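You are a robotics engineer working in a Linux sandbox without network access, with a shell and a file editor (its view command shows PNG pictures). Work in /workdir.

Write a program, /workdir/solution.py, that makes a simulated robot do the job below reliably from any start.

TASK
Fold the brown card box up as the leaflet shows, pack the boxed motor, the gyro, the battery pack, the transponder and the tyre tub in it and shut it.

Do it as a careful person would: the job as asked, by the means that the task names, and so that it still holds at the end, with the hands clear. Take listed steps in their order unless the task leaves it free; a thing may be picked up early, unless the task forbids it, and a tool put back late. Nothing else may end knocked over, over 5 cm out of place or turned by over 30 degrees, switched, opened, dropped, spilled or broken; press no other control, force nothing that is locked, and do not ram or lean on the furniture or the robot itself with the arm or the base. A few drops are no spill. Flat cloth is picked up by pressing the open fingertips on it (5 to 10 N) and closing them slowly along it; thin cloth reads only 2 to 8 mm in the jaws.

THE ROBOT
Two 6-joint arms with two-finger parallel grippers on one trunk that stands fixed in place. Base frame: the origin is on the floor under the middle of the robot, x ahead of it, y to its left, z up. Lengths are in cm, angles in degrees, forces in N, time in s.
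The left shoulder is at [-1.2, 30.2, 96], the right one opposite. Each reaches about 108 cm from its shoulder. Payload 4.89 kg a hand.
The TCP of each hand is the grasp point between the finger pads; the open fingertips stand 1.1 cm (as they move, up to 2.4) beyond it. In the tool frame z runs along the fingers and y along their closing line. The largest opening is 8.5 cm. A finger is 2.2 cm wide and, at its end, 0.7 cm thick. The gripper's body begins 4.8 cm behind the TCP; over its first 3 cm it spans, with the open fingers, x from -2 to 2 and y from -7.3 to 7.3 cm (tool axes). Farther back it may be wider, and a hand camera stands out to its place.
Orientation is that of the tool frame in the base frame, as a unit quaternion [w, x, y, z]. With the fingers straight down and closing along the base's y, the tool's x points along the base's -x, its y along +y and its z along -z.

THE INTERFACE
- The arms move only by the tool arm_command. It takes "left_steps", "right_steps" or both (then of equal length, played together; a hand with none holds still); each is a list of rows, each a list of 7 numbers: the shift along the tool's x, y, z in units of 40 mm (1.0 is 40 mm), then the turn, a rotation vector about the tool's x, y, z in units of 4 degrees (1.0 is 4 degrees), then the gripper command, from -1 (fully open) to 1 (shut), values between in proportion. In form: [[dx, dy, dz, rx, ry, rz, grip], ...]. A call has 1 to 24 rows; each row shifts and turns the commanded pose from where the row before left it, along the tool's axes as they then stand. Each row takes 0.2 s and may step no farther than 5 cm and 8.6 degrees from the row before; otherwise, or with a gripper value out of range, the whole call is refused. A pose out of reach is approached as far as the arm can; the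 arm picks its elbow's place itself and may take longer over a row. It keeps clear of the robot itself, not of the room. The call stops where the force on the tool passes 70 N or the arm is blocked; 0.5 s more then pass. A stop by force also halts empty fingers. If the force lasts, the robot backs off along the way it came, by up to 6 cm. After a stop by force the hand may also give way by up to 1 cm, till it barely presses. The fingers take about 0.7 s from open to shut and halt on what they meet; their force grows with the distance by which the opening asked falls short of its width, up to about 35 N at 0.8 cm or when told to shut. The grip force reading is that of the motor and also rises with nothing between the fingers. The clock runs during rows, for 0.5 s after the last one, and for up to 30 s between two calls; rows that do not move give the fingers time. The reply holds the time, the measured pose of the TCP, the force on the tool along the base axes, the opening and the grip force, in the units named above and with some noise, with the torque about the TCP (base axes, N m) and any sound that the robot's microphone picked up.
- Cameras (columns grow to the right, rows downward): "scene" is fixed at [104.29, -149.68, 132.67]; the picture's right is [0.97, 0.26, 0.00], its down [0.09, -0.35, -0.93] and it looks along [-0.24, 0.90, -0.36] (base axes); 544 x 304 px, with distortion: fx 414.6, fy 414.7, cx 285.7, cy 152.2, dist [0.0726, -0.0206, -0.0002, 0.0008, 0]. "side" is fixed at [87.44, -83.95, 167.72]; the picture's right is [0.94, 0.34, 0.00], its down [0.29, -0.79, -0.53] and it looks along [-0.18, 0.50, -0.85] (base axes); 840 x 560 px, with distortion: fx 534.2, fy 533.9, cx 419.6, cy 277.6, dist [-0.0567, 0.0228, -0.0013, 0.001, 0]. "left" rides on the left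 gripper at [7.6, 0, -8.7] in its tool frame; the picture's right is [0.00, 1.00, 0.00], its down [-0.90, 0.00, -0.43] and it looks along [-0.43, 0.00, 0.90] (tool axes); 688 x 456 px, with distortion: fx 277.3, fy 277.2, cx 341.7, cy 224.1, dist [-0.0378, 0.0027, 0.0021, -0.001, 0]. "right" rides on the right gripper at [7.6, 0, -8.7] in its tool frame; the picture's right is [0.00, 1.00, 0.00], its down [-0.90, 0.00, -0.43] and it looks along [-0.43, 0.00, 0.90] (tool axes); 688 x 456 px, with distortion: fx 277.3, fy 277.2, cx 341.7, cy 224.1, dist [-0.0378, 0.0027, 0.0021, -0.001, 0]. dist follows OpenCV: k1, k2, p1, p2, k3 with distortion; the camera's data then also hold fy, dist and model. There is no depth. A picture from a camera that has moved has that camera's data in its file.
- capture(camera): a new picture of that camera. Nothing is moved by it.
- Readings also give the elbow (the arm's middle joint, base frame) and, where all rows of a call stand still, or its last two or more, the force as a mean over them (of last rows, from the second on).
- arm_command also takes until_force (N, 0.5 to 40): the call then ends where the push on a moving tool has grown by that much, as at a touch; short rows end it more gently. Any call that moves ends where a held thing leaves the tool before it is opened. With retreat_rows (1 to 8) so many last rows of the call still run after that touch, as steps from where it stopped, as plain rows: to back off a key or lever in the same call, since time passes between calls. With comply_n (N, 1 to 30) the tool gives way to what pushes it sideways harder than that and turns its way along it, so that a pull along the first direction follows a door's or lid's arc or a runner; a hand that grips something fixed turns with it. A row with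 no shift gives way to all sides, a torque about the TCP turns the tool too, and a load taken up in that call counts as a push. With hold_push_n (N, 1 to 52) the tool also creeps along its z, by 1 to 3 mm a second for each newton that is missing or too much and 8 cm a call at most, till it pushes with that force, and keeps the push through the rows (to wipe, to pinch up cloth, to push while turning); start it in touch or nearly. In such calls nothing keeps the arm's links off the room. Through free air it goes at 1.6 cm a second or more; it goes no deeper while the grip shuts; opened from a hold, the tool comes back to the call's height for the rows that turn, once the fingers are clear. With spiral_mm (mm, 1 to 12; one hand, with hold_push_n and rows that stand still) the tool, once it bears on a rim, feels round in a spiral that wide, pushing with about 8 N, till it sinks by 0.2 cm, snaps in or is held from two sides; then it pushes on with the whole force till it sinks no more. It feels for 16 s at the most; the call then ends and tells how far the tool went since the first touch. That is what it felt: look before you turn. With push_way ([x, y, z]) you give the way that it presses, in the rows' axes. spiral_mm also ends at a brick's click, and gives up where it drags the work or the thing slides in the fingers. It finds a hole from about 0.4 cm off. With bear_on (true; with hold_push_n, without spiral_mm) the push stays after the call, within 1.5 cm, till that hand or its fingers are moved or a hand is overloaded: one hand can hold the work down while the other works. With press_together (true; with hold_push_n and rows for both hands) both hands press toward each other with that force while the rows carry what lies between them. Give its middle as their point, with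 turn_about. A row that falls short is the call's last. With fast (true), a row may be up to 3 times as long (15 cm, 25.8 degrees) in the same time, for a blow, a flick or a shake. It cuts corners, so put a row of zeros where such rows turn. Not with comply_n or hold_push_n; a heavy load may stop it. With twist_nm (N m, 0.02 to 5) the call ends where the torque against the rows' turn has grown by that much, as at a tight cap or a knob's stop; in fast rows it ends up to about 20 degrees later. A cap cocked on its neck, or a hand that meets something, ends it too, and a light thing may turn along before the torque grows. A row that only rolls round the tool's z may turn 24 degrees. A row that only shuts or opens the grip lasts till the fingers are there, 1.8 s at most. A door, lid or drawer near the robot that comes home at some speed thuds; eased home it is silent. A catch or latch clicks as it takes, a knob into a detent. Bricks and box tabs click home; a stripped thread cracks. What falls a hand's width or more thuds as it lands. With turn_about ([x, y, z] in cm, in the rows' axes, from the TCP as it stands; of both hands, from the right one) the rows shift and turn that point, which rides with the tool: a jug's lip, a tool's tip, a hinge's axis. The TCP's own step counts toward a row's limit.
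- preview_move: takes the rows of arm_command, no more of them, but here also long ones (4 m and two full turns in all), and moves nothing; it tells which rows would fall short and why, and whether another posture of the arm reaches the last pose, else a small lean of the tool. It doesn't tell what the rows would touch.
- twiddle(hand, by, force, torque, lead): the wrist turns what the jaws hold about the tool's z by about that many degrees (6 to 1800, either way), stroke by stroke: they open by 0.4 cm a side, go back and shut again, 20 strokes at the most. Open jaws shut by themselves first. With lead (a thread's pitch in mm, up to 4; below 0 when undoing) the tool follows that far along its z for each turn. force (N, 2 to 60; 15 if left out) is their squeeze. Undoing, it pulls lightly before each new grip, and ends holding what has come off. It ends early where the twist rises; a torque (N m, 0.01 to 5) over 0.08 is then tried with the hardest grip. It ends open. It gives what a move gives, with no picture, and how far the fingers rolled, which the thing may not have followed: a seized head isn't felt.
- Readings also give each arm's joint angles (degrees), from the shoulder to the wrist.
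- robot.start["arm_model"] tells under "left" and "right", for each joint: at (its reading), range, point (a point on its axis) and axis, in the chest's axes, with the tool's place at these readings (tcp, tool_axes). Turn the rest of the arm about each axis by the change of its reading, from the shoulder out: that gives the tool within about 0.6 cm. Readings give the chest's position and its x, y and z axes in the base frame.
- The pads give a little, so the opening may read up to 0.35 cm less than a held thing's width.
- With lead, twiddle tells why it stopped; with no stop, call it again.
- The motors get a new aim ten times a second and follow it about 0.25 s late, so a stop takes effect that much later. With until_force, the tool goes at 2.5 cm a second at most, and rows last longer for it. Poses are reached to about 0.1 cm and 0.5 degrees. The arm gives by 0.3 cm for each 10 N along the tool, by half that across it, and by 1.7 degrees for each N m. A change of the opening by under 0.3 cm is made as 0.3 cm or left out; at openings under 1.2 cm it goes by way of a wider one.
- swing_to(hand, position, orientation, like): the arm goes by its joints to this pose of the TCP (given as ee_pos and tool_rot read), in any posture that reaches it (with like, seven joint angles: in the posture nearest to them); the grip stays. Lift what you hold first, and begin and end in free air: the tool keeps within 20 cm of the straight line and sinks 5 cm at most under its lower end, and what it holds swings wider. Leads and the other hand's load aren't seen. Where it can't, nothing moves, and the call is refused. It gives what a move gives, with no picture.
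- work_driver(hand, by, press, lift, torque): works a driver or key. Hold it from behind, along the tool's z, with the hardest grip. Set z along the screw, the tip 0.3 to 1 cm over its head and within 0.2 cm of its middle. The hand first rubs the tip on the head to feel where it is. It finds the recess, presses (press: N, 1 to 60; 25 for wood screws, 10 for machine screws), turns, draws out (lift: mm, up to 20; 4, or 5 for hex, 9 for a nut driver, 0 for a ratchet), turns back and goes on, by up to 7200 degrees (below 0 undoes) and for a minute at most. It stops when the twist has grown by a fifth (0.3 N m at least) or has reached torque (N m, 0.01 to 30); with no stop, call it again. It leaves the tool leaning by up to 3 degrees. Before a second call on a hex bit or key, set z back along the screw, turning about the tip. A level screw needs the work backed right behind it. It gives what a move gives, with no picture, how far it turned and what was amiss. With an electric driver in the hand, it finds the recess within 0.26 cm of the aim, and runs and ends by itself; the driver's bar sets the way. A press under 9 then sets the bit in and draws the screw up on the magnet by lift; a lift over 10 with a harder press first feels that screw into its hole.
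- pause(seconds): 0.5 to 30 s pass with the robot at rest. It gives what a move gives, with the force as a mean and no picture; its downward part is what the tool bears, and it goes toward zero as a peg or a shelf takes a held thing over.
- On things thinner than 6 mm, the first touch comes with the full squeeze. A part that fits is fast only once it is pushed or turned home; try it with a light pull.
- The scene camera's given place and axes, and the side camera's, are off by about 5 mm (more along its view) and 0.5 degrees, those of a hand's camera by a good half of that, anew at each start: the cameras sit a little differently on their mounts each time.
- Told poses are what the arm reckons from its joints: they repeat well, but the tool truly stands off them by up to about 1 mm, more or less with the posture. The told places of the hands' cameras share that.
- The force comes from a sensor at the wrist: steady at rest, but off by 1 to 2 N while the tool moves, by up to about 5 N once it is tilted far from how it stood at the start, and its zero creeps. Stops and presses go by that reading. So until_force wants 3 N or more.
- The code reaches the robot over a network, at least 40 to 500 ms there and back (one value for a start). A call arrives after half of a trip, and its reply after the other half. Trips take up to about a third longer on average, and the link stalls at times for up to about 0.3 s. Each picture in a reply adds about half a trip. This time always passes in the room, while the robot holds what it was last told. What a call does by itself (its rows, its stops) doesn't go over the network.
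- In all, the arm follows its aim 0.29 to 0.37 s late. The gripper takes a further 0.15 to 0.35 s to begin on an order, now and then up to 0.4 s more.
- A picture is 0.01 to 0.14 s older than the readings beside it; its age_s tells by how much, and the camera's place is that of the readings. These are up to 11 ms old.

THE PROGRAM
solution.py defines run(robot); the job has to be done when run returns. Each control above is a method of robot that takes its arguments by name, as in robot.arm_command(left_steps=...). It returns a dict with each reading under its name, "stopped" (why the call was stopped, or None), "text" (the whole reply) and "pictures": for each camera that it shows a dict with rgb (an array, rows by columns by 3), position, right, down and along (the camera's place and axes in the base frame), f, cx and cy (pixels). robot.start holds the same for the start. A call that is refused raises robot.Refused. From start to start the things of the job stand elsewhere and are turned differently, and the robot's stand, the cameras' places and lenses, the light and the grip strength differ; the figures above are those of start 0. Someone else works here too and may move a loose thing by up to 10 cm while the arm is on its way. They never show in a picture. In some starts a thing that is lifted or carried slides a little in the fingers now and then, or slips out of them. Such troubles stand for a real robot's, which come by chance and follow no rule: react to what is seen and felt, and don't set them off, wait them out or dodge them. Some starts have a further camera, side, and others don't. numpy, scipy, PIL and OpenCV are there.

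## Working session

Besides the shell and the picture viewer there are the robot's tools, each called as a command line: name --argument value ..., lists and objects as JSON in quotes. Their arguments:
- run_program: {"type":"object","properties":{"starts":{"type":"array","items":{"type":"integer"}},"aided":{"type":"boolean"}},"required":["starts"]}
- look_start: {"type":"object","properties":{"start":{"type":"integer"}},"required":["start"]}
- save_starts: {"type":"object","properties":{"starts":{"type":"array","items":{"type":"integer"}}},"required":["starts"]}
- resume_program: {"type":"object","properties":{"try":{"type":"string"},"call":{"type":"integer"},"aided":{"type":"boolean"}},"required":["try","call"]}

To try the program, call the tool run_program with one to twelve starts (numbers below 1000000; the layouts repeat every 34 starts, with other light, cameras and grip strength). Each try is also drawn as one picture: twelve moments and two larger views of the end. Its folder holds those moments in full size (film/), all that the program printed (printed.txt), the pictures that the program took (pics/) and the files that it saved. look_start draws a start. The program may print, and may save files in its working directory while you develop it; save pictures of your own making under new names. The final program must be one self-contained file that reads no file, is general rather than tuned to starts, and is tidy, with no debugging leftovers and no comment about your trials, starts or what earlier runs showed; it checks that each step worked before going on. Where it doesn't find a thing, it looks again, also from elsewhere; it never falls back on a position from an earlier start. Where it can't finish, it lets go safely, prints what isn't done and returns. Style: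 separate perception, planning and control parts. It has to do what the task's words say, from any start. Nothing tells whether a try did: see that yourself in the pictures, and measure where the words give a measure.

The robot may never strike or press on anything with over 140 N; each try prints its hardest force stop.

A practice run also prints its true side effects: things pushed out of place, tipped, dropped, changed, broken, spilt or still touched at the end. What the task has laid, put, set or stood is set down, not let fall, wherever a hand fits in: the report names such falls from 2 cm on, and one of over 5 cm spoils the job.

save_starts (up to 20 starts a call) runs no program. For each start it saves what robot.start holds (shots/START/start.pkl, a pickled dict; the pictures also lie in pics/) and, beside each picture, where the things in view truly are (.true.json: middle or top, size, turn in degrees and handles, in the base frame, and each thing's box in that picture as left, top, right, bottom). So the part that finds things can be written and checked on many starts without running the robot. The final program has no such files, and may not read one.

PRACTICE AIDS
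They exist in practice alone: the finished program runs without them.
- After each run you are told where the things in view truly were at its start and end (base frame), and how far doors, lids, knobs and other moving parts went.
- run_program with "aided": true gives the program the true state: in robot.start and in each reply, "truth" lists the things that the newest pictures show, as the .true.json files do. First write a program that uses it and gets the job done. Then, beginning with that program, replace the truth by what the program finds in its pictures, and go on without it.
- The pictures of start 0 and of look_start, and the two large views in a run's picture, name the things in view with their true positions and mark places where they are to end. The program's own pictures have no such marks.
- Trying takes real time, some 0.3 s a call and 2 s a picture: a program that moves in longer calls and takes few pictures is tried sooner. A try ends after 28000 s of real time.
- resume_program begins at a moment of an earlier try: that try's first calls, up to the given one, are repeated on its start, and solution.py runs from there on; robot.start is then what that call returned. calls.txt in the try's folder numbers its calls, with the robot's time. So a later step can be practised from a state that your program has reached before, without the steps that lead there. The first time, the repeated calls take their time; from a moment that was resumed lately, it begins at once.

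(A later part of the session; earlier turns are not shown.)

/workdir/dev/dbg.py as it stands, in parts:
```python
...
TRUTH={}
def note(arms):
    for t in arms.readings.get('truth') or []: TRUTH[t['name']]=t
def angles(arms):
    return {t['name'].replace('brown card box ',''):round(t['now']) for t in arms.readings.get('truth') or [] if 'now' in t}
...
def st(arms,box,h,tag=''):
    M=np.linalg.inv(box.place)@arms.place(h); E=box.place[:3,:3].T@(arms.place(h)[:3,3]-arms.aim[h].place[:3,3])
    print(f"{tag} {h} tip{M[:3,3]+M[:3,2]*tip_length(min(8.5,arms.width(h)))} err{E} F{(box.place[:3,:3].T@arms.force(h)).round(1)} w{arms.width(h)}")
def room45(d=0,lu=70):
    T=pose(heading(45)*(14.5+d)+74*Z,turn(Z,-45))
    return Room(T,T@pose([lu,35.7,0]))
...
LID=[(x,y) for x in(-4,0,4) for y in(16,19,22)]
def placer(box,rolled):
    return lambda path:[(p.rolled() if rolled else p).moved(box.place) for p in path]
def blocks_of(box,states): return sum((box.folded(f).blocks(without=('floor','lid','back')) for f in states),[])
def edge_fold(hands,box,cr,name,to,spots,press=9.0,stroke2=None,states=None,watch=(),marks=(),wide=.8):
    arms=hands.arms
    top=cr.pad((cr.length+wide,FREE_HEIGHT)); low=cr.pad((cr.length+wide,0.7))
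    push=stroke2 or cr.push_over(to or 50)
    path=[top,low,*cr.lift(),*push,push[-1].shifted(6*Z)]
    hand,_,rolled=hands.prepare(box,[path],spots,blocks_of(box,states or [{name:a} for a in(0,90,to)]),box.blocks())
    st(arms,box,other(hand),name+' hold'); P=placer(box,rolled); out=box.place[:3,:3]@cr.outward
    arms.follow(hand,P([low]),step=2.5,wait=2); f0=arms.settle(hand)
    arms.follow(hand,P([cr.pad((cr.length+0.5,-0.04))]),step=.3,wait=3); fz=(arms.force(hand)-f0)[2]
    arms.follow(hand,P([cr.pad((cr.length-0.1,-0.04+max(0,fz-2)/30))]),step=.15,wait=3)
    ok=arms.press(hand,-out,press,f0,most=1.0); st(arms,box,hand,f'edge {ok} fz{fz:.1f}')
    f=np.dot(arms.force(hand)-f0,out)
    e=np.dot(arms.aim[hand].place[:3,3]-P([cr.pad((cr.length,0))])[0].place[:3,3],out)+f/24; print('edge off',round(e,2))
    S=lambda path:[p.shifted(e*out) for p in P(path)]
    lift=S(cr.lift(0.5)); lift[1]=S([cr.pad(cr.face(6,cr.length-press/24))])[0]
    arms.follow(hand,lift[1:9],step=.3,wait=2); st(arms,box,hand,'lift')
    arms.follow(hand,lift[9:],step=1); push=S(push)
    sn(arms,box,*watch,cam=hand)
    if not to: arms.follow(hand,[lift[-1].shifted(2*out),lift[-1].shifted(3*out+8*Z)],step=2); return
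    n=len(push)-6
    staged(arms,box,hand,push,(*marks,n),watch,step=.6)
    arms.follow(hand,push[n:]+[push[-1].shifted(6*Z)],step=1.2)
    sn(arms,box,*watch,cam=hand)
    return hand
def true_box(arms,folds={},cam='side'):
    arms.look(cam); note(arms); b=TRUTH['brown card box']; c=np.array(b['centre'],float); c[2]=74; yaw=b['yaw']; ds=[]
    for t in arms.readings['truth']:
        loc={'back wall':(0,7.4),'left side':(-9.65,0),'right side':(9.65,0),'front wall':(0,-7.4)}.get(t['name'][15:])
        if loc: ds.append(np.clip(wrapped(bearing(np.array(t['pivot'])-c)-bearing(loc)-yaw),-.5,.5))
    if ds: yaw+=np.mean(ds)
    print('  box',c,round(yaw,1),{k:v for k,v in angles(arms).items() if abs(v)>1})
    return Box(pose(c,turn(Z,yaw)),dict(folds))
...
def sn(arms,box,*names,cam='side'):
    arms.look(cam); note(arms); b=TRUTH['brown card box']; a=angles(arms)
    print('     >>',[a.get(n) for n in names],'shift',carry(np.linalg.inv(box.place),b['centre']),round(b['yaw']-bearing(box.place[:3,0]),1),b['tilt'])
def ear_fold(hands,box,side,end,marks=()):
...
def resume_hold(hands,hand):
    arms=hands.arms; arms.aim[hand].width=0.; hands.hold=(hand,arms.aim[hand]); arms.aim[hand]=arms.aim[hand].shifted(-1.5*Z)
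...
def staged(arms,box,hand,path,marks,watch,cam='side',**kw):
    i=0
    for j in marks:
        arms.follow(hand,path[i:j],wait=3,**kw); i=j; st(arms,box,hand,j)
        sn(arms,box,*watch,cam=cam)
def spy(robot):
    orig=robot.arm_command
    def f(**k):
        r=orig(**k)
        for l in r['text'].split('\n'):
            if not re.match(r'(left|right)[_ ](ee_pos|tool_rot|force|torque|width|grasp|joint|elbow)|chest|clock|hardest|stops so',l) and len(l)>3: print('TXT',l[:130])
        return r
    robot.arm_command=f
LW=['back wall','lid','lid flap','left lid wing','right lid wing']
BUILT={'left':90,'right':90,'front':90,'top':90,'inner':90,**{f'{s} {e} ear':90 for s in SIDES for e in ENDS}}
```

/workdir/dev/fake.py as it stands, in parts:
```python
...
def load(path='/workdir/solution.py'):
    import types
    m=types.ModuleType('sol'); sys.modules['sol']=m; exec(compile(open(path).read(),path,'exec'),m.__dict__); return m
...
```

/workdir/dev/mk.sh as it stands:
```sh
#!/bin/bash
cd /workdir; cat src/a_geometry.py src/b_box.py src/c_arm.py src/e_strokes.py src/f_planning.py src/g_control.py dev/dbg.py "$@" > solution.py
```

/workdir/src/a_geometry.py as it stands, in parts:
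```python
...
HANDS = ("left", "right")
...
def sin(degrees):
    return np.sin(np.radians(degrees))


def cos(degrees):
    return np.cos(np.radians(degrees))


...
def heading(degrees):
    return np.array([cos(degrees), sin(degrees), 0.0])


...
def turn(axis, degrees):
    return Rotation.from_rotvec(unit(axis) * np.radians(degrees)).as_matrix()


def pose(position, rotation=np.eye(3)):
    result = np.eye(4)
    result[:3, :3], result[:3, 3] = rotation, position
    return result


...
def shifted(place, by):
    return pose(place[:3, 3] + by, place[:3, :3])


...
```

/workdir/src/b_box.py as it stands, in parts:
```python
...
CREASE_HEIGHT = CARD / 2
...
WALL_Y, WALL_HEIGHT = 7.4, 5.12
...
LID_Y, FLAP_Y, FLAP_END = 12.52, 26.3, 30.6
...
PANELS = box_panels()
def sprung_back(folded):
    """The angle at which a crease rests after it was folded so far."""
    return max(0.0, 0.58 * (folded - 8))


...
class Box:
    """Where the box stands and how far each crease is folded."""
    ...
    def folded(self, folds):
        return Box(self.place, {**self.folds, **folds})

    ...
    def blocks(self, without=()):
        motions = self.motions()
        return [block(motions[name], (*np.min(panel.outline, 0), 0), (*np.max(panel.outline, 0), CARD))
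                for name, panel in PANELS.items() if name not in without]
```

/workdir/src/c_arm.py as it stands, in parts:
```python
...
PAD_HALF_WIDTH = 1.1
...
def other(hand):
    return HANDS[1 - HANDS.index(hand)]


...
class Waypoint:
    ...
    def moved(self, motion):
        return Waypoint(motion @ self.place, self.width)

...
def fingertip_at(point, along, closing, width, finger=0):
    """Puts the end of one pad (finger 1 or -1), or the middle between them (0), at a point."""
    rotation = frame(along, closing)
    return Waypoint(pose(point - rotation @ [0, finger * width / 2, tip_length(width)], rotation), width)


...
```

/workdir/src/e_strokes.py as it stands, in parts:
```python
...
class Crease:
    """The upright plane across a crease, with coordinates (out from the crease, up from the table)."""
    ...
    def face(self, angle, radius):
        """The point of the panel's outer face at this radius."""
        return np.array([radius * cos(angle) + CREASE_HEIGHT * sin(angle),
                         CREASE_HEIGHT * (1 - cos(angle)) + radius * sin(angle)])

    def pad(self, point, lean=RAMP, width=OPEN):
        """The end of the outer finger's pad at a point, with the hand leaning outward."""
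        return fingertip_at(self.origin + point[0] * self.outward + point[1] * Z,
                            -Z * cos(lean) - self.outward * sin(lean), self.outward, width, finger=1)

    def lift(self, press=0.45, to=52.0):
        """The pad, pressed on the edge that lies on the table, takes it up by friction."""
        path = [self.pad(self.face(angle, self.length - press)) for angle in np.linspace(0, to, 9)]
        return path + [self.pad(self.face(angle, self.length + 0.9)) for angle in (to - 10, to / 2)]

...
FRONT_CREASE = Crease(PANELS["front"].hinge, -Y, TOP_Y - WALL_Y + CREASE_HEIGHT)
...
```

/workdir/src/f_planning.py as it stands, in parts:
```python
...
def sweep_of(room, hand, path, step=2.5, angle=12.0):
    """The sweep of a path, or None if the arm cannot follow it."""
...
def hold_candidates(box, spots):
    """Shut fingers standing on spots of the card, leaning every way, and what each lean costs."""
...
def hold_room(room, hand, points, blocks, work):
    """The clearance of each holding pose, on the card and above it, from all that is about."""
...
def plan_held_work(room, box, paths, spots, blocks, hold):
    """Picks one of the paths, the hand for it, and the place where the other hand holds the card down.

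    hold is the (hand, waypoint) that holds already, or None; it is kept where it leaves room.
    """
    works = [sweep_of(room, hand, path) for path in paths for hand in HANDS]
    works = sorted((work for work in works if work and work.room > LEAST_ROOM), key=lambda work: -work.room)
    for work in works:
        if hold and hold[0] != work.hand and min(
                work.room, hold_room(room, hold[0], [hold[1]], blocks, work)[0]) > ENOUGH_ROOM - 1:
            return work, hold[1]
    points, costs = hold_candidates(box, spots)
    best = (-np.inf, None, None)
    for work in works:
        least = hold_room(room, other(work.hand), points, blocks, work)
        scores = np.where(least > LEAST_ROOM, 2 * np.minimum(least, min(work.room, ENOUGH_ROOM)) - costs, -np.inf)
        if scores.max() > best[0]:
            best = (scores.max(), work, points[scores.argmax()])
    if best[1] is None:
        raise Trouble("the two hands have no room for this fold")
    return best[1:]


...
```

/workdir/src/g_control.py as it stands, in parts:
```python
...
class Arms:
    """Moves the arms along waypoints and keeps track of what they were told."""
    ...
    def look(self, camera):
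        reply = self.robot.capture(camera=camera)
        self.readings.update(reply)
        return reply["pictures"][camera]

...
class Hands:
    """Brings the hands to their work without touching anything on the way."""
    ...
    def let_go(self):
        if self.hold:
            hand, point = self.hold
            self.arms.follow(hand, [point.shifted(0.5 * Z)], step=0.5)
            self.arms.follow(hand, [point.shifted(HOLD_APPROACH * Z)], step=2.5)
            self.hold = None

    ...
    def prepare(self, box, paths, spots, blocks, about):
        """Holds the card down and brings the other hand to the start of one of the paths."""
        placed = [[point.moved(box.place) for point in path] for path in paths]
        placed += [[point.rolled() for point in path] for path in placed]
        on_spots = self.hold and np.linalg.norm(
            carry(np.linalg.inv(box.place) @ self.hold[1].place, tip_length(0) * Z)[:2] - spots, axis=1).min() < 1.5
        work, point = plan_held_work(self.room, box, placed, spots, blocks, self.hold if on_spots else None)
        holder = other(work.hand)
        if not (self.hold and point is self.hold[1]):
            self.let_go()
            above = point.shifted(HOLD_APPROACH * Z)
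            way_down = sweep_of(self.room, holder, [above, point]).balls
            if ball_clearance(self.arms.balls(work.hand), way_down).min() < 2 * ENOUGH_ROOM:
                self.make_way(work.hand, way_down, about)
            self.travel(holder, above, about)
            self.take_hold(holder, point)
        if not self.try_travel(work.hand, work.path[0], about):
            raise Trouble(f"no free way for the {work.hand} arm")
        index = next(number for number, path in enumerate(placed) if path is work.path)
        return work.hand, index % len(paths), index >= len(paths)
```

```bash
cd /workdir; grep -v "mean force" runs/032_start0/printed.txt | head -12; ls runs/032_start0/pics | grep png; sed -i 's/(ee_pos|tool_rot|force|/(ee_pos|tool_rot|mean|force|/' dev/dbg.py
```

```text
  box [ 63.4 -24.1  74. ] 42.0 {'right back ear': 91, 'left back ear': 88, 'wall top': 82, 'inner wall': 97, 'front wall': 90, 'right side': 89, 'left side': 89, 'left front ear': 90}
left wing hold left tip[ 4.1  19.04  0.79] err[0.12 0.04 1.25] F[-3.1  9.  30.1] w0.0
edge True fz-0.1 right tip[-9.65 21.    0.29] err[-0.36 -0.   -0.12] F[-10.1   1.    1.3] w8.51
edge off 0.33
lift right tip[-7.76 20.94  3.53] err[ 0.06 -0.06 -0.04] F[-0.3  0.8 -0.2] w8.48
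     >> [0, 0, 0, 0, 0] shift [0.  0.  0.2] 0.0 0
22 right tip[-4.53 20.98  0.93] err[ 0.06 -0.02  0.  ] F[-0.2  0.6  0.5] w4.0
     >> [0, 0, 0, 0, 0] shift [ 0.07 -0.07  0.2 ] 0.0 0
     >> [0, 0, 0, 0, 0] shift [ 0.07 -0.07  0.2 ] 0.0 0
  box [ 63.5 -24.1  74. ] 42.0 {'right back ear': 91, 'left back ear': 88, 'right side': 89, 'left side': 89}
right wing hold right tip[ 0.03 16.02  1.14] err[0.03 0.   0.95] F[-5.1  3.6 27.9] w0.0
edge True fz1.9 left tip[ 9.2  20.95  0.45] err[ 0.36 -0.05  0.04] F[10.9  0.9  1.2] w8.58
287_side.png
307_right.png
310_side.png
312_right.png
313_side.png
332_left.png
335_side.png
337_left.png
338_side.png
355_left.png
358_side.png
360_left.png
361_side.png
```

```bash
cd /workdir; tail -4 runs/032_start0/calls.txt; python3 - <<'E'
p='/workdir/dev/dbg.py'; s=open(p).read()
s=s.replace("cr.length+0.5,-0.04))","cr.length+0.5,z0))").replace("cr.length-0.1,-0.04+max","cr.length-0.1,z0+max").replace("marks=(),wide=.8):","marks=(),wide=.8,z0=-.04,lift_to=52.):")
s=s.replace("lift=S(cr.lift(0.5));","lift=S(cr.lift(0.5,lift_to));")
open(p,'w').write(s)
E
cat >> src/e_strokes.py <<'E'


BACK_CREASE = Crease(PANELS["back"].hinge, Y, FLAP_Y - WALL_Y + CREASE_HEIGHT)


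def lid_point(back, lid, radius):
    """The point of the lid's outer face at this radius from its crease, in the plane of the back crease."""
    return (LID_Y - WALL_Y) * heading(back)[:2] + BACK_CREASE.face(back + lid, radius)


def raise_lid_stroke(to=45.0):
    """The pad stands the back wall up with the lid and bends the lid forward."""
    def behind(back, lid):
        return BACK_CREASE.pad(lid_point(back, lid, FLAP_Y - LID_Y - 1.4))

    up = [BACK_CREASE.behind(angle) for angle in np.linspace(14, 84, 9)]
    over = [behind(90, lid) for lid in np.linspace(0, to, 6)]
    back = [behind(back, lid) for back, lid in zip(np.linspace(80, 40, 5), np.linspace(to - 6, 14, 5))]
    return [BACK_CREASE.behind(14, ahead=-1.0), *up, *over, *back, back[-1].shifted(1.5 * Y + 2 * Z)]
E
cat > dev/e7.py <<'E'
def run(robot):
    spy(robot)
    arms=Arms(robot); room=room45(); hands=Hands(arms,room); note(arms); resume_hold(hands,'right')
    box=true_box(arms,{**BUILT,'flap':94,'right wing':88})
    for n,L,s,to in(('left wing',4.4,21,178),):
        p=PANELS[n]
        edge_fold(hands,box,Crease(p.hinge*((1,0,1) if s else 1),p.outward,L,s),n,to,LID,watch=LW,z0=.12)
        box=true_box(arms,{**box.folds,n:90})
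    edge_fold(hands,box,BACK_CREASE,'back',1,[(x,-3) for x in(-3,0,3)],press=7,stroke2=raise_lid_stroke(30),wide=1.2,lift_to=45,
      states=[{'back':b,'lid':l} for b,l in((0,0),(45,0),(90,0),(90,30))],watch=LW,marks=(5,11))
    true_box(arms)
E
dev/mk.sh dev/e7.py
```

```text
302 692.8 s capture
303 696.7 s arm_command
304 696.8 s capture
305 696.9 s capture
```

resume_program --try "032_start0" --call 303 --aided true

```text
start 0: the program crashed; ended at 754 s after 25 calls; force stops 0; side effects: parcel lid is still touched; parcel good tag was dropped, not set down; picture: runs/033_start0/film.png
truly, at the start (base frame, cm): brown card box middle [80.3, -33.7, 74.1], turned 41.0 degrees; boxed motor middle [106.7, -54.8, 75.2], turned 19.0 degrees; brown card box inside top [80.2, -33.6, 74.3], turned 41.0 degrees; gyro middle [102.7, -35.6, 75.0], turned 107.0 degrees; battery pack middle [97.3, -52.7, 75.2], turned 117.0 degrees; transponder middle [43.2, 2.0, 75.0], turned 131.0 degrees; tyre tub middle [45.0, -9.5, 75.1], turned 168.0 degrees; brown card box lid flap middle [61.7, -12.1, 74.1], turned to 0.0 degrees (shut 90.0, open 0.0); brown card box lid middle [67.6, -19.0, 74.1], turned to 0.0 degrees (shut 90.0, open 0.0); brown card box right lid wing middle [75.9, -11.5, 74.1], turned to 0.0 degrees (shut 90.0, open 0.0); brown card box left lid wing middle [59.0, -26.0, 74.1], turned to 0.0 degrees (shut 90.0, open 0.0); card box leaflet middle [89.8, -9.1, 88.5], turned -45.0 degrees; brown card box back wall middle [73.8, -26.1, 74.1], turned to -0.0 degrees (shut 90.0, open 0.0); brown card box left back ear middle [64.6, -34.1, 74.1], turned to 0.0 degrees (shut 90.0, open 0.0); brown card box right back ear middle [83.1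, -18.2, 74.1], turned to 0.0 degrees (shut 90.0, open 0.0); brown card box left side middle [71.0, -41.7, 74.1], turned to 0.0 degrees (shut 90.0, open 0.0)
truly, at the end (base frame, cm): brown card box middle [63.6, -24.2, 74.2], turned 41.0 degrees; boxed motor middle [106.7, -54.8, 75.2], turned 19.0 degrees; brown card box inside top [63.5, -24.0, 74.3], turned 41.0 degrees; gyro middle [102.7, -35.6, 75.0], turned 107.0 degrees; battery pack middle [97.3, -52.7, 75.2], turned 117.0 degrees; transponder middle [56.2, 20.2, 75.0], turned 134.0 degrees; tyre tub middle [61.4, 10.1, 75.1], turned 166.0 degrees; brown card box back wall middle [57.0, -16.7, 74.1], turned to -0.1 degrees (shut 90.0, open 0.0); brown card box lid middle [50.8, -9.6, 74.1], turned to 0.1 degrees (shut 90.0, open 0.0); brown card box left back ear middle [53.8, -23.3, 76.8], turned to 88.3 degrees (shut 90.0, open 0.0); brown card box left lid wing middle [43.7, -15.4, 76.1], turned to 91.7 degrees (shut 90.0, open 0.0); brown card box right back ear middle [64.1, -14.4, 76.8], turned to 90.9 degrees (shut 90.0, open 0.0); brown card box right lid wing middle [57.6, -3.2, 76.1], turned to 88.1 degrees (shut 90.0, open 0.0); brown card box lid flap middle [46.3, -4.5, 76.3], turned to 93.6 degrees (shut 90.0, open 0.0); brown card box left side middle [56.3, -30.6, 76.7], turned to 88.8 degrees (shut 90.0, open 0.0); brown card box right side middle [70.9, -17.7, 76.7], turned to 88.8 degrees (shut 90.0, open 0.0)
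truly, parts that move: brown card box lid flap turns from 90 (shut) to 0 (open) degrees: 0 at the start, 0 to 172 on the way, 93.6 at the end; brown card box lid turns from 90 (shut) to 0 (open) degrees: 0 at the start, -0.1 to 0.2 on the way, 0.1 at the end; brown card box right lid wing turns from 90 (shut) to 0 (open) degrees: 0 at the start, 0 to 88.2 on the way, 88.1 at the end; brown card box left lid wing turns from 90 (shut) to 0 (open) degrees: 0 at the start, 0 to 172 on the way, 91.7 at the end; brown card box back wall turns from 90 (shut) to 0 (open) degrees: -0 at the start, -0.1 to 0.3 on the way, -0.1 at the end; brown card box left back ear turns from 90 (shut) to 0 (open) degrees: 0 at the start, 0 to 88.5 on the way, 88.3 at the end; brown card box right back ear turns from 90 (shut) to 0 (open) degrees: 0 at the start, 0 to 91 on the way, 90.9 at the end; brown card box left side turns from 90 (shut) to 0 (open) degrees: 0 at the start, 0 to 88.8 on the way, 88.8 at the end
  box [ 63.5 -24.1  74. ] 41.9 {'left back ear': 88, 'lid flap': 94, 'right back ear': 91, 'right lid wing': 88, 'left side': 89, 'right side': 89}
left wing hold right tip[-0.   16.01  1.11] err[ 0.01 -0.01  0.92] F[-5.6  3.7 28.5] w0.0
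edge True fz-0.5 left tip[-9.   20.96  0.62] err[-0.23 -0.05  0.05] F[-7.2  0.4 -0.4] w8.51
edge off -0.28
lift left tip[-7.39 20.99  3.63] err[-0.17 -0.02  0.05] F[-6.5  0.6  2.1] w8.58
     >> [0, 0, 94, 20, 88] shift [ 0.07 -0.07  0.2 ] -0.9 0
23 left tip[-3.77 20.95  0.86] err[ 0.18 -0.06  0.24] F[ 0.5 -0.8  4.6] w4.03
     >> [0, 0, 94, 172, 88] shift [ 0.07 -0.07  0.2 ] -0.9 0
     >> [0, 0, 94, 92, 88] shift [ 0.01 -0.14  0.2 ] -0.9 0
  box [ 63.6 -24.2  74. ] 41.2 {'left back ear': 88, 'left lid wing': 92, 'right back ear': 91, 'right lid wing': 88, 'lid flap': 94, 'left side': 89, 'right side': 89}
Traceback (most recent call last):
  File "solution.py", line 900, in run
    edge_fold(hands,box,BACK_CREASE,'back',1,[(x,-3) for x in(-3,0,3)],press=7,stroke2=raise_lid_stroke(30),wide=1.2,lift_to=45,
    ~~~~~~~~~^^^^^^^^^^^^^^^^^^^^^^^^^^^^^^^^^^^^^^^^^^^^^^^^^^^^^^^^^^^^^^^^^^^^^^^^^^^^^^^^^^^^^^^^^^^^^^^^^^^^^^^^^^^^^^^^^^^
  File "solution.py", line 825, in edge_fold
    hand,_,rolled=hands.prepare(box,[path],spots,blocks_of(box,states or [{name:a} for a in(0,90,to)]),box.blocks())
                  ~~~~~~~~~~~~~^^^^^^^^^^^^^^^^^^^^^^^^^^^^^^^^^^^^^^^^^^^^^^^^^^^^^^^^^^^^^^^^^^^^^^^^^^^^^^^^^^^^^
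  File "solution.py", line 784, in prepare
    work, point = plan_held_work(self.room, box, placed, spots, blocks, self.hold if on_spots else None)
                  ~~~~~~~~~~~~~~^^^^^^^^^^^^^^^^^^^^^^^^^^^^^^^^^^^^^^^^^^^^^^^^^^^^^^^^^^^^^^^^^^^^^^^^
  File "solution.py", line 575, in plan_held_work
    raise Trouble("the two hands have no room for this fold")
<run_path>.Trouble: the two hands have no room for this fold
```

```bash
cd /workdir; tail -4 runs/033_start0/calls.txt; python3 - <<'E'
p='/workdir/src/e_strokes.py'; s=open(p).read()
i=s.index('BACK_CREASE =')
s=s[:i]+'''BACK_CREASE = Crease(PANELS["back"].hinge, Y, FLAP_Y - WALL_Y + CREASE_HEIGHT)


def on_lid(back, lid, radius, lean=35.0, off=0.0):
    """The shut fingers, leaning back, on the lid's outer face at this radius from its crease."""
    angle = back + lid
    point = (LID_Y - WALL_Y) * heading(back)[:2] + BACK_CREASE.face(angle, radius)
    normal = heading(angle - 90)[:2]
    return BACK_CREASE.shut_fingers(point + normal * (off + PAD_HALF_WIDTH * abs(sin(angle + lean))), lean)


def raise_lid_stroke(to=30.0, lean=35.0):
    """The shut fingers wedge under the lid's edge, stand the back wall up and bend the lid forward."""
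    def under(angle, ahead=0.0):
        edge = BACK_CREASE.face(angle, BACK_CREASE.length)
        return BACK_CREASE.shut_fingers(edge + (ahead, 0) + PAD_HALF_WIDTH * heading(-lean)[:2]
                                        - 2.0 * heading(90 - lean)[:2], lean)

    up = [under(angle) for angle in (14, 25, 35, 45, 55)] + [on_lid(back, 0, 11.5) for back in (66, 78, 90)]
    over = [on_lid(90, lid, 11.5) for lid in np.linspace(0, to, 4)[1:]]
    back = [on_lid(back, lid, 11.0, lean=tilt) for back, lid, tilt in ((75, 22, 35), (60, 14, 40), (45, 8, 48))]
    return [under(14, 2.5).shifted(8 * Z + 3 * Y), under(14, 2.5), *up, *over, *back, on_lid(42, 6, 15.5, 48, off=2.0)]
'''
s=s.replace('''    def lift(self''','''    def shut_fingers(self, point, lean):
        """The middle of the shut fingers' end at a point, with their flat side toward the crease."""
        return fingertip_at(self.origin + point[0] * self.outward + point[1] * Z,
                            -Z * cos(lean) - self.outward * sin(lean), np.cross(self.outward, Z), 0.0)

    def lift(self''')
open(p,'w').write(s)
p='/workdir/src/f_planning.py'; s=open(p).read()
s=s.replace('''    points, costs = hold_candidates(box, spots)
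''','''    points, costs = spots if isinstance(spots, tuple) else hold_candidates(box, spots)
''')
open(p,'w').write(s)
p='/workdir/src/g_control.py'; s=open(p).read()
s=s.replace("on_spots = self.hold and np","on_spots = self.hold and not isinstance(spots, tuple) and np")
open(p,'w').write(s)
E
cat > dev/e7.py <<'E'
def shut_stroke(r=8.):
    a=[on_lid(42,6,15.5,48,off=2.0),on_lid(45,8,11,48,off=.5)]+[on_lid(b,l,q,t) for b,l,q,t in((60,14,10,40),(75,22,9,35),(90,30,r,35))]
    return a+[on_lid(90,l,r) for l in(40,50,60,65,70,75,80,85,90)]
def run(robot):
    spy(robot)
    arms=Arms(robot); room=room45(); hands=Hands(arms,room); note(arms); resume_hold(hands,'right')
    box=true_box(arms,{**BUILT,'flap':94,'right wing':88,'left wing':92})
    spots=[(x,y) for x in(-3,0,3) for y in(-3,0,2)]
    edge_fold(hands,box,BACK_CREASE,'back',0,spots,press=7,wide=1.2,lift_to=45,states=[{'back':b} for b in(0,45)],watch=LW)
    box=box.folded({'back':21}); path=raise_lid_stroke()
    hand,_,rolled=hands.prepare(box,[path],spots,blocks_of(box,[{'back':b,'lid':l} for b,l in((45,0),(90,0),(90,30))]),box.blocks())
    staged(arms,box,hand,placer(box,rolled)(path),(5,10,13,17),LW,step=1.2,angle=4)
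    hands.let_go()
    box=true_box(arms,{**box.folds,'back':49,'lid':12})
    p=FRONT_CREASE.shut_fingers((-.05,5.47),15)
    cand=([q.moved(box.place) for q in(p,p.rolled())],np.zeros(2)); path=shut_stroke()
    hand,_,rolled=hands.prepare(box,[path],cand,[],box.blocks()); st(arms,box,other(hand),'hold')
    path=placer(box,rolled)(path)
    staged(arms,box,hand,path,(5,8,9,10,11,12),LW,step=.8,angle=4)
    hands.let_go()
    staged(arms,box,hand,path[12:],(1,2),LW,step=.5,angle=4)
    staged(arms,box,hand,[path[-1].shifted(z*Z) for z in(-.4,1,6)],(1,2,3),LW,step=.5,angle=4)
E
dev/mk.sh dev/e7.py; python3 - <<'E'
import sys; sys.path.insert(0,'/workdir/dev')
from fake import *
m=load(); globals().update(m.__dict__)
room=room45(); box=Box(pose([63.6,-24.2,74],turn(Z,41.2)),{**BUILT,'flap':94,'right wing':88,'left wing':92})
spots=[(x,y) for x in(-3,0,3) for y in(-3,0,2)]
cr=BACK_CREASE
p=FRONT_CREASE.shut_fingers((-.05,5.47),15)
for path,sp,states in(([cr.pad((cr.length+1.2,10)),*cr.lift(.5,45)],spots,[{'back':b} for b in(0,45)]),(raise_lid_stroke(),spots,[{'back':b,'lid':l} for b,l in((45,0),(90,0),(90,30))]),(shut_stroke(),([q.moved(box.place) for q in(p,p.rolled())],np.zeros(2)),[])):
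    placed=[placer(box,r)(path) for r in(0,1)]
    print([(h,(lambda w:w and round(w.room,1))(sweep_of(room,h,q))) for h in HANDS for q in placed])
    try:
        b=blocks_of(box,states); w,q=plan_held_work(room,box,placed,sp,b,None); print(w.hand,w.room,hold_room(room,other(w.hand),[q],b,w))
    except Trouble as e: print(e)
E
```

```text
325 749.7 s capture
326 753.5 s arm_command
327 753.6 s capture
328 753.7 s capture
[('left', np.float64(8.5)), ('left', np.float64(8.5)), ('right', np.float64(8.5)), ('right', np.float64(8.5))]
left 8.498225465366787 [2.73]
[('left', np.float64(8.8)), ('left', None), ('right', np.float64(10.0)), ('right', np.float64(10.0))]
left 8.762007631204092 [1.09]
[('left', np.float64(10.0)), ('left', None), ('right', np.float64(10.0)), ('right', np.float64(10.0))]
left 9.999999999999996 [4.12]
```

resume_program --try "033_start0" --call 326 --aided true

```text
start 0: the program ran to its end; ended at 879 s after 70 calls; force stops 0; side effects: parcel good tag was dropped, not set down; picture: runs/034_start0/film.png
truly, at the start (base frame, cm): brown card box middle [80.3, -33.7, 74.1], turned 41.0 degrees; boxed motor middle [106.7, -54.8, 75.2], turned 19.0 degrees; brown card box inside top [80.2, -33.6, 74.3], turned 41.0 degrees; gyro middle [102.7, -35.6, 75.0], turned 107.0 degrees; battery pack middle [97.3, -52.7, 75.2], turned 117.0 degrees; transponder middle [43.2, 2.0, 75.0], turned 131.0 degrees; tyre tub middle [45.0, -9.5, 75.1], turned 168.0 degrees; brown card box lid flap middle [61.7, -12.1, 74.1], turned to 0.0 degrees (shut 90.0, open 0.0); brown card box lid middle [67.6, -19.0, 74.1], turned to 0.0 degrees (shut 90.0, open 0.0); brown card box right lid wing middle [75.9, -11.5, 74.1], turned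 to 0.0 degrees (shut 90.0, open 0.0); brown card box left lid wing middle [59.0, -26.0, 74.1], turned to 0.0 degrees (shut 90.0, open 0.0); card box leaflet middle [89.8, -9.1, 88.5], turned -45.0 degrees; brown card box back wall middle [73.8, -26.1, 74.1], turned to -0.0 degrees (shut 90.0, open 0.0); brown card box left back ear middle [64.6, -34.1, 74.1], turned to 0.0 degrees (shut 90.0, open 0.0); brown card box right back ear middle [83.1, -18.2, 74.1], turned to 0.0 degrees (shut 90.0, open 0.0); brown card box left side middle [71.0, -41.7, 74.1], turned to 0.0 degrees (shut 90.0, open 0.0)
truly, at the end (base frame, cm): brown card box middle [64.0, -24.3, 74.1], turned 41.0 degrees; boxed motor middle [106.7, -54.8, 75.2], turned 19.0 degrees; brown card box inside top [63.9, -24.2, 74.3], turned 41.0 degrees; gyro middle [102.7, -35.6, 75.0], turned 107.0 degrees; battery pack middle [97.3, -52.7, 75.2], turned 117.0 degrees; transponder middle [56.2, 20.2, 75.0], turned 134.0 degrees; tyre tub middle [61.4, 10.1, 75.1], turned 166.0 degrees; brown card box wall top middle [68.7, -29.7, 79.3], turned to 86.0 degrees (shut 90.0, open 0.0); brown card box inner wall middle [68.4, -29.4, 76.8], turned to 93.2 degrees (shut 90.0, open 0.0); brown card box front wall middle [68.9, -29.9, 76.7], turned to 89.4 degrees (shut 90.0, open 0.0); brown card box right back ear middle [64.5, -14.5, 76.7], turned to 90.7 degrees (shut 90.0, open 0.0); brown card box left back ear middle [54.2, -23.4, 76.7], turned to 88.2 degrees (shut 90.0, open 0.0); brown card box left side middle [56.7, -30.7, 76.7], turned to 89.0 degrees (shut 90.0, open 0.0); brown card box right side middle [71.3, -18.0, 76.7], turned to 89.0 degrees (shut 90.0, open 0.0); brown card box right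 front ear middle [73.8, -25.2, 76.8], turned to 89.6 degrees (shut 90.0, open 0.0); brown card box back wall middle [57.5, -16.8, 74.4], turned to 5.3 degrees (shut 90.0, open 0.0)
truly, parts that move: brown card box lid flap turns from 90 (shut) to 0 (open) degrees: 0 at the start, 0 to 94.1 on the way, 94.1 at the end; brown card box lid turns from 90 (shut) to 0 (open) degrees: 0 at the start, -0.1 to 39.6 on the way, 28.7 at the end; brown card box right lid wing turns from 90 (shut) to 0 (open) degrees: 0 at the start, 0 to 88.2 on the way, 88.1 at the end; brown card box left lid wing turns from 90 (shut) to 0 (open) degrees: 0 at the start, 0 to 172 on the way, 91.6 at the end; brown card box back wall turns from 90 (shut) to 0 (open) degrees: -0 at the start, -0.1 to 5.7 on the way, 5.3 at the end; brown card box left back ear turns from 90 (shut) to 0 (open) degrees: 0 at the start, 0 to 88.4 on the way, 88.2 at the end; brown card box right back ear turns from 90 (shut) to 0 (open) degrees: 0 at the start, 0 to 90.9 on the way, 90.7 at the end; brown card box left side turns from 90 (shut) to 0 (open) degrees: 0 at the start, 0 to 89 on the way, 89 at the end
    >> [None, 4, 94, 92, None] shift [ 0.15 -0.13  0.1 ] -0.2 0
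5 left tip[-0.04 23.15  8.7 ] err[-0.06  0.3   0.02] F[-0.4  7.8  2.8] w0.0
     >> [None, 40, 94, None, None] shift [ 0.18 -0.56  0.1 ] -0.2 0
10 left tip[ 0.03  8.58 16.66] err[ 0.02  0.13 -0.11] F[ 0.3  1.9 -0.4] w0.0
     >> [5, None, None, None, None] shift [ 0.18 -0.56  0.1 ] -0.2 0
13 left tip[ 0.07  2.34 15.43] err[ 0.06  0.16 -0.1 ] F[-0.2  1.5 -0.6] w0.0
     >> [5, None, None, None, None] shift [ 0.18 -0.56  0.1 ] -0.2 0
17 left tip[-0.03 24.13 12.8 ] err[-0.04  0.14 -0.13] F[ 0.6  1.7 -0.6] w0.0
     >> [None, None, 93, None, None] shift [ 0.18 -0.56  0.1 ] -0.2 0
  box [ 63.9 -24.3  74. ] 41.1 {'lid flap': 93, 'wall top': 86, 'inner wall': 94, 'front wall': 89, 'right front ear': 90, 'lid': 23, 'left side': 89, 'right side': 89, 'left back ear': 88}
hold right tip[ 0.02 -7.51  5.41] err[ 0.01 -0.15  1.27] F[-3.7  0.5 29.9] w0.0
5 left tip[ 0.09  4.11 12.46] err[ 0.08  0.18 -0.04] F[ 0.5  1.8 -0.7] w0.0
     >> [5, None, None, None, None] shift [ 0.08 -0.07  0.4 ] -0.1 2
8 left tip[0.09 0.77 9.37] err[ 0.09  0.17 -0.11] F[ 0.6  1.9 -0.2] w0.0
     >> [5, None, None, None, None] shift [ 0.08 -0.07  0.4 ] -0.1 2
9 left tip[0.07 0.51 8.92] err[ 0.06  0.22 -0.04] F[ 0.1  1.8 -0.3] w0.0
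     >> [5, None, None, None, None] shift [ 0.15 -0.13  0.4 ] -0.1 2
10 left tip[0.07 0.26 8.37] err[ 0.06  0.23 -0.04] F[ 0.2  1.9 -0.4] w0.0
     >> [5, None, None, None, None] shift [ 0.15 -0.13  0.4 ] -0.1 2
11 left tip[0.11 0.03 7.82] err[ 0.1   0.22 -0.03] F[ 0.4  1.9 -0.6] w0.0
     >> [5, None, None, None, None] shift [ 0.15 -0.13  0.4 ] -0.1 2
12 left tip[ 0.08 -0.19  7.25] err[ 0.07  0.18 -0.01] F[0.2 1.9 0. ] w0.0
     >> [5, None, None, None, None] shift [ 0.15 -0.13  0.4 ] -0.1 2
1 left tip[ 0.12 -0.34  6.57] err[ 0.11  0.17 -0.09] F[-0.1  1.8 -0.4] w0.0
     >> [5, None, None, None, None] shift [ 0.08 -0.07  0.1 ] -0.1 0
2 left tip[ 0.08 -0.43  5.99] err[ 0.08  0.17 -0.06] F[ 0.7  1.7 -0.6] w0.0
     >> [5, None, None, None, None] shift [ 0.08 -0.07  0.1 ] -0.1 0
1 left tip[ 0.06 -0.44  5.58] err[ 0.05  0.16 -0.07] F[ 0.3  1.7 -0.2] w0.0
     >> [5, None, None, None, None] shift [ 0.08 -0.07  0.1 ] -0.1 0
2 left tip[ 0.07 -0.42  6.95] err[ 0.07  0.18 -0.1 ] F[ 0.2  1.9 -1.3] w0.0
     >> [5, None, None, None, None] shift [ 0.08 -0.07  0.1 ] -0.1 0
3 left tip[ 0.04 -0.42 11.94] err[ 0.03  0.18 -0.11] F[ 0.6  2.1 -1.1] w0.0
     >> [5, None, None, None, None] shift [ 0.08 -0.07  0.1 ] -0.1 0
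```

```bash
cd /workdir; head -5 runs/034_start0/printed.txt; ls runs/034_start0/pics | grep png | head -8 | tr '\n' ' '; grep -n capture runs/034_start0/calls.txt | tail -22 | head -8
```

```text
  box [ 63.6 -24.2  74. ] 41.2 {'left back ear': 88, 'left lid wing': 92, 'right back ear': 91, 'right lid wing': 88, 'lid flap': 94, 'left side': 89, 'right side': 89}
back hold right tip[ 0.02 -3.    0.28] err[ 0.03 -0.    1.27] F[-6.9  4.6 31.4] w0.0
edge True fz2.2 left tip[-0.01 22.14  0.44] err[-0.01  0.27  0.03] F[0.1 8.3 2.8] w8.58
edge off -0.03
lift left tip[ 0.03 16.52 13.51] err[ 0.02  0.16 -0.1 ] F[ 0.5  2.1 -0.5] w8.51
388_side.png 407_left.png 418_side.png 420_side.png 422_side.png 425_side.png 428_side.png 437_side.png 302:302 692.8 s capture
304:304 696.8 s capture
322:322 740.0 s capture
325:325 749.7 s capture
327:327 753.6 s capture
345:345 796.6 s capture
355:355 819.4 s capture
357:357 823.9 s capture
```

```bash
cd /workdir; cat >> src/e_strokes.py <<'E'


def lid_lift_stroke(to=42.0):
    """The fingers take the lid by its upright flap and lift it, a little taut, so that the back crease gives."""
    def holding(angle, width=0.0):
        crease = BACK_CREASE.face(angle, FLAP_Y - WALL_Y + min(0.2, angle / 30))
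        lean = 4 + 0.55 * angle
        along = -Z * cos(lean) + Y * sin(lean)
        return fingertip_at(BACK_CREASE.origin + crease[0] * Y + (crease[1] + CREASE_HEIGHT) * Z - 1.8 * along,
                            along, Y, width)

    rest = sprung_back(to)
    return [holding(0, 4.0).shifted(8 * Z), holding(0, 4.0), holding(0), holding(0),
            *(holding(angle) for angle in np.linspace(0, to, 8)), holding((to + rest) / 2), holding(rest),
            holding(rest, 4.0), holding(rest, 4.0), holding(rest, 4.0).shifted(5 * Z - 1.5 * Y)]
E
python3 - <<'E'
p='/workdir/dev/e7.py'; s=open(p).read()
s=s.replace("""    edge_fold(hands,box,BACK_CREASE,'back',0,spots,press=7,wide=1.2,lift_to=45,states=[{'back':b} for b in(0,45)],watch=LW)
""","""    path=lid_lift_stroke()
    hand,_,rolled=hands.prepare(box,[path],spots,blocks_of(box,[{'back':b} for b in(0,45)]),box.blocks())
    staged(arms,box,hand,placer(box,rolled)(path),(4,12,16,17),LW,step=1.2,angle=4,cam=hand)
""").replace("(5,10,13,17),LW,step=1.2,angle=4)","(5,10,13,17),LW,step=1.2,angle=4,cam='scene')")
open(p,'w').write(s)
p='/workdir/dev/dbg.py'; s=open(p).read()
s=s.replace("""    arms.look(cam); note(arms); b=TRUTH['brown card box']; a=angles(arms)
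""","""    arms.look(cam); note(arms); a=angles(arms)
    for c in ('side','scene','left','right'):
        if c!=cam and any(n not in a for n in names[:2]): arms.look(c); note(arms); a.update(angles(arms))
    b=TRUTH['brown card box']
""")
open(p,'w').write(s)
E
dev/mk.sh dev/e7.py
```

```text
(no output)
```

resume_program --try "033_start0" --call 326 --aided true

```text
start 0: the program ran to its end; ended at 883 s after 85 calls; force stops 0; side effects: parcel lid is still touched; parcel good tag was dropped, not set down; picture: runs/035_start0/film.png
truly, at the start (base frame, cm): brown card box middle [80.3, -33.7, 74.1], turned 41.0 degrees; boxed motor middle [106.7, -54.8, 75.2], turned 19.0 degrees; brown card box inside top [80.2, -33.6, 74.3], turned 41.0 degrees; gyro middle [102.7, -35.6, 75.0], turned 107.0 degrees; battery pack middle [97.3, -52.7, 75.2], turned 117.0 degrees; transponder middle [43.2, 2.0, 75.0], turned 131.0 degrees; tyre tub middle [45.0, -9.5, 75.1], turned 168.0 degrees; brown card box lid flap middle [61.7, -12.1, 74.1], turned to 0.0 degrees (shut 90.0, open 0.0); brown card box lid middle [67.6, -19.0, 74.1], turned to 0.0 degrees (shut 90.0, open 0.0); brown card box right lid wing middle [75.9, -11.5, 74.1], turned to 0.0 degrees (shut 90.0, open 0.0); brown card box left lid wing middle [59.0, -26.0, 74.1], turned to 0.0 degrees (shut 90.0, open 0.0); card box leaflet middle [89.8, -9.1, 88.5], turned -45.0 degrees; brown card box back wall middle [73.8, -26.1, 74.1], turned to -0.0 degrees (shut 90.0, open 0.0); brown card box left back ear middle [64.6, -34.1, 74.1], turned to 0.0 degrees (shut 90.0, open 0.0); brown card box right back ear middle [83.1, -18.2, 74.1], turned to 0.0 degrees (shut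 90.0, open 0.0); brown card box left side middle [71.0, -41.7, 74.1], turned to 0.0 degrees (shut 90.0, open 0.0)
truly, at the end (base frame, cm): brown card box middle [64.3, -24.6, 74.1], turned 41.0 degrees; boxed motor middle [106.7, -54.8, 75.2], turned 19.0 degrees; brown card box inside top [64.2, -24.5, 74.3], turned 41.0 degrees; gyro middle [102.7, -35.6, 75.0], turned 107.0 degrees; battery pack middle [97.3, -52.7, 75.2], turned 117.0 degrees; transponder middle [56.2, 20.2, 75.0], turned 134.0 degrees; tyre tub middle [61.4, 10.1, 75.1], turned 166.0 degrees; brown card box lid middle [62.4, -22.5, 83.6], turned to 59.3 degrees (shut 90.0, open 0.0); brown card box lid flap middle [66.8, -27.4, 86.2], turned to 93.6 degrees (shut 90.0, open 0.0); brown card box left lid wing middle [56.6, -29.6, 82.3], turned to 91.6 degrees (shut 90.0, open 0.0); brown card box right lid wing middle [70.4, -17.4, 82.3], turned to 88.0 degrees (shut 90.0, open 0.0); brown card box wall top middle [69.0, -29.9, 79.3], turned to 86.9 degrees (shut 90.0, open 0.0); brown card box back wall middle [59.2, -18.8, 76.7], turned to 81.2 degrees (shut 90.0, open 0.0); brown card box front wall middle [69.3, -30.2, 76.7], turned to 89.4 degrees (shut 90.0, open 0.0); brown card box left back ear middle [54.5, -23.8, 76.7], turned to 89.0 degrees (shut 90.0, open 0.0); brown card box right back ear middle [64.7, -14.8, 76.7], turned to 89.0 degrees (shut 90.0, open 0.0)
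truly, parts that move: brown card box lid flap turns from 90 (shut) to 0 (open) degrees: 0 at the start, 0 to 106.4 on the way, 93.6 at the end; brown card box lid turns from 90 (shut) to 0 (open) degrees: 0 at the start, -0.7 to 91.6 on the way, 59.3 at the end; brown card box right lid wing turns from 90 (shut) to 0 (open) degrees: 0 at the start, 0 to 88.1 on the way, 88 at the end; brown card box left lid wing turns from 90 (shut) to 0 (open) degrees: 0 at the start, 0 to 91.7 on the way, 91.6 at the end; brown card box back wall turns from 90 (shut) to 0 (open) degrees: -0 at the start, -0.1 to 90.5 on the way, 81.2 at the end; brown card box left back ear turns from 90 (shut) to 0 (open) degrees: 0 at the start, 0 to 90.4 on the way, 89 at the end; brown card box right back ear turns from 90 (shut) to 0 (open) degrees: 0 at the start, 0 to 90.9 on the way, 89 at the end; brown card box left side turns from 90 (shut) to 0 (open) degrees: 0 at the start, 0 to 89.4 on the way, 89.4 at the end
e, -1, 83, None, None] shift [0.14 0.01 0.1 ] -0.2 0
17 left tip[-0.04 23.53 13.43] err[-0.04  0.05  0.09] F[ 0.6 -0.2 -0.5] w4.0
     >> [None, None, 83, None, None] shift [0.14 0.01 0.1 ] -0.2 0
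5 left tip[ 0.03 22.95  8.82] err[0.02 0.1  0.14] F[ 0.4  2.3 -0.9] w0.0
     >> [30, 7, 83, 92, None] shift [ 0.08 -0.07  0.1 ] -0.2 0
10 left tip[ 0.11  8.53 16.86] err[0.09 0.08 0.09] F[ 0.5  2.6 -0.4] w0.0
     >> [82, 10, 83, 92, None] shift [ 0.08 -0.07  0.1 ] -0.2 0
13 left tip[ 0.08  2.24 15.59] err[0.06 0.06 0.06] F[ 0.2  3.3 -0.5] w0.0
     >> [90, 28, 83, 92, None] shift [ 0.08 -0.07  0.1 ] -0.2 0
17 left tip[ 0.03 24.07 13.02] err[0.01 0.08 0.1 ] F[ 0.7  2.  -0.9] w0.0
     >> [41, 10, 83, 92, None] shift [ 0.08 -0.07  0.1 ] -0.2 0
  box [ 63.7 -24.2  74. ] 41.1 {'lid flap': 83, 'wall top': 87, 'front wall': 89, 'lid': 10, 'left side': 89, 'right side': 89, 'left back ear': 89, 'back wall': 41, 'left lid wing': 92}
hold right tip[ 0.03 -7.47  5.41] err[ 0.03 -0.1   1.26] F[-4.9  0.3 30.3] w0.0
5 left tip[ 0.09  4.06 12.62] err[0.08 0.12 0.12] F[-0.1  3.1  0.2] w0.0
     >> [90, 25, 83, 92, None] shift [ 0.22 -0.06  0.5 ] -0.1 3
8 left tip[0.13 0.8  9.59] err[0.11 0.2  0.11] F[0.1 4.7 1.8] w0.0
     >> [90, 57, 88, 92, 88] shift [ 0.22 -0.06  0.5 ] -0.1 3
9 left tip[0.12 0.46 9.12] err[0.1  0.16 0.16] F[0.4 4.2 1.5] w0.0
     >> [90, 63, 97, 92, 88] shift [ 0.15 -0.13  0.4 ] -0.1 2
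10 left tip[0.13 0.19 8.57] err[0.11 0.16 0.16] F[-0.2  4.4  1.8] w0.0
     >> [90, 68, 103, 92, None] shift [ 0.15 -0.13  0.4 ] -0.1 2
11 left tip[ 0.16 -0.08  7.92] err[0.14 0.11 0.07] F[0.2 2.8 1.1] w0.0
     >> [90, 74, 104, 92, None] shift [ 0.23 -0.2   0.4 ] -0.1 2
12 left tip[ 0.16 -0.18  7.47] err[0.14 0.19 0.21] F[-0.1  3.4  2.5] w0.0
     >> [90, 77, 105, 92, None] shift [ 0.23 -0.2   0.3 ] -0.1 1
1 left tip[ 0.17 -0.43  6.71] err[0.15 0.08 0.05] F[0.7 1.5 1.2] w0.0
     >> [90, 83, 95, 92, None] shift [ 0.23 -0.2   0.1 ] -0.1 0
2 left tip[ 0.17 -0.55  6.09] err[0.16 0.05 0.04] F[0.6 1.2 1.4] w0.0
     >> [90, 89, 94, 92, None] shift [ 0.23 -0.2   0.1 ] -0.1 0
1 left tip[ 0.16 -0.53  5.74] err[0.15 0.07 0.09] F[0.5 0.9 1.5] w0.0
     >> [90, 92, 94, 92, None] shift [ 0.23 -0.2   0.1 ] -0.1 0
2 left tip[ 0.16 -0.5   7.03] err[ 0.14  0.1  -0.02] F[-0.   2.3 -0.3] w0.0
     >> [88, 84, 94, 92, None] shift [ 0.23 -0.2   0.1 ] -0.1 0
3 left tip[ 0.15 -0.61 12.06] err[ 0.13 -0.01  0.01] F[ 0.5  2.1 -0.5] w0.0
     >> [81, 59, 94, 92, 88] shift [ 0.19 -0.7   0.1 ] -0.1 0
```

```bash
cd /workdir; head -9 runs/035_start0/printed.txt | cut -c1-160; ls runs/035_start0/pics | grep png | tail -14 | tr '\n' ' '; python3 - <<'E'
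import cv2,numpy as np,glob
fs=sorted(glob.glob('/workdir/runs/035_start0/pics/*_side.png'))[-8:]
fs=[fs[i] for i in (0,2,3,4,5,7)]
ims=[cv2.imread(f) for f in fs]
crop=[cv2.resize(i[180:350,340:510],None,fx=2.5,fy=2.5,interpolation=cv2.INTER_CUBIC) for i in ims]
cv2.imwrite('/workdir/tmp/a.png',np.vstack([np.hstack(crop[:3]),np.hstack(crop[3:])]))
E
```

```text
  box [ 63.6 -24.2  74. ] 41.2 {'left back ear': 88, 'left lid wing': 92, 'right back ear': 91, 'right lid wing': 88, 'lid flap': 94, 'left side': 89, 'right si
4 left tip[ 0.02 26.21  1.99] err[0.   0.03 0.05] F[ 1.  -0.6  0.5] w0.29
     >> [None, 0, 94, 92, 88] shift [-0.   0.   0.1] -0.2 0
12 left tip[ 0.06 20.71 14.42] err[ 0.05 -0.15 -0.13] F[ 0.9 -6.9 -7.7] w0.32
     >> [None, 8, 72, None, None] shift [0.07 0.08 0.1 ] -0.2 0
16 left tip[-0.01 25.02  8.46] err[-0.01  0.04  0.12] F[ 0.6 -0.1  0. ] w4.0
     >> [None, -1, 83, None, None] shift [0.14 0.01 0.1 ] -0.2 0
17 left tip[-0.04 23.53 13.43] err[-0.04  0.05  0.09] F[ 0.6 -0.2 -0.5] w4.0
     >> [None, None, 83, None, None] shift [0.14 0.01 0.1 ] -0.2 0
436_scene.png 439_scene.png 442_side.png 451_side.png 453_side.png 455_side.png 457_side.png 459_side.png 461_side.png 465_side.png 467_side.png 469_side.png 471_side.png 474_side.png 
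```

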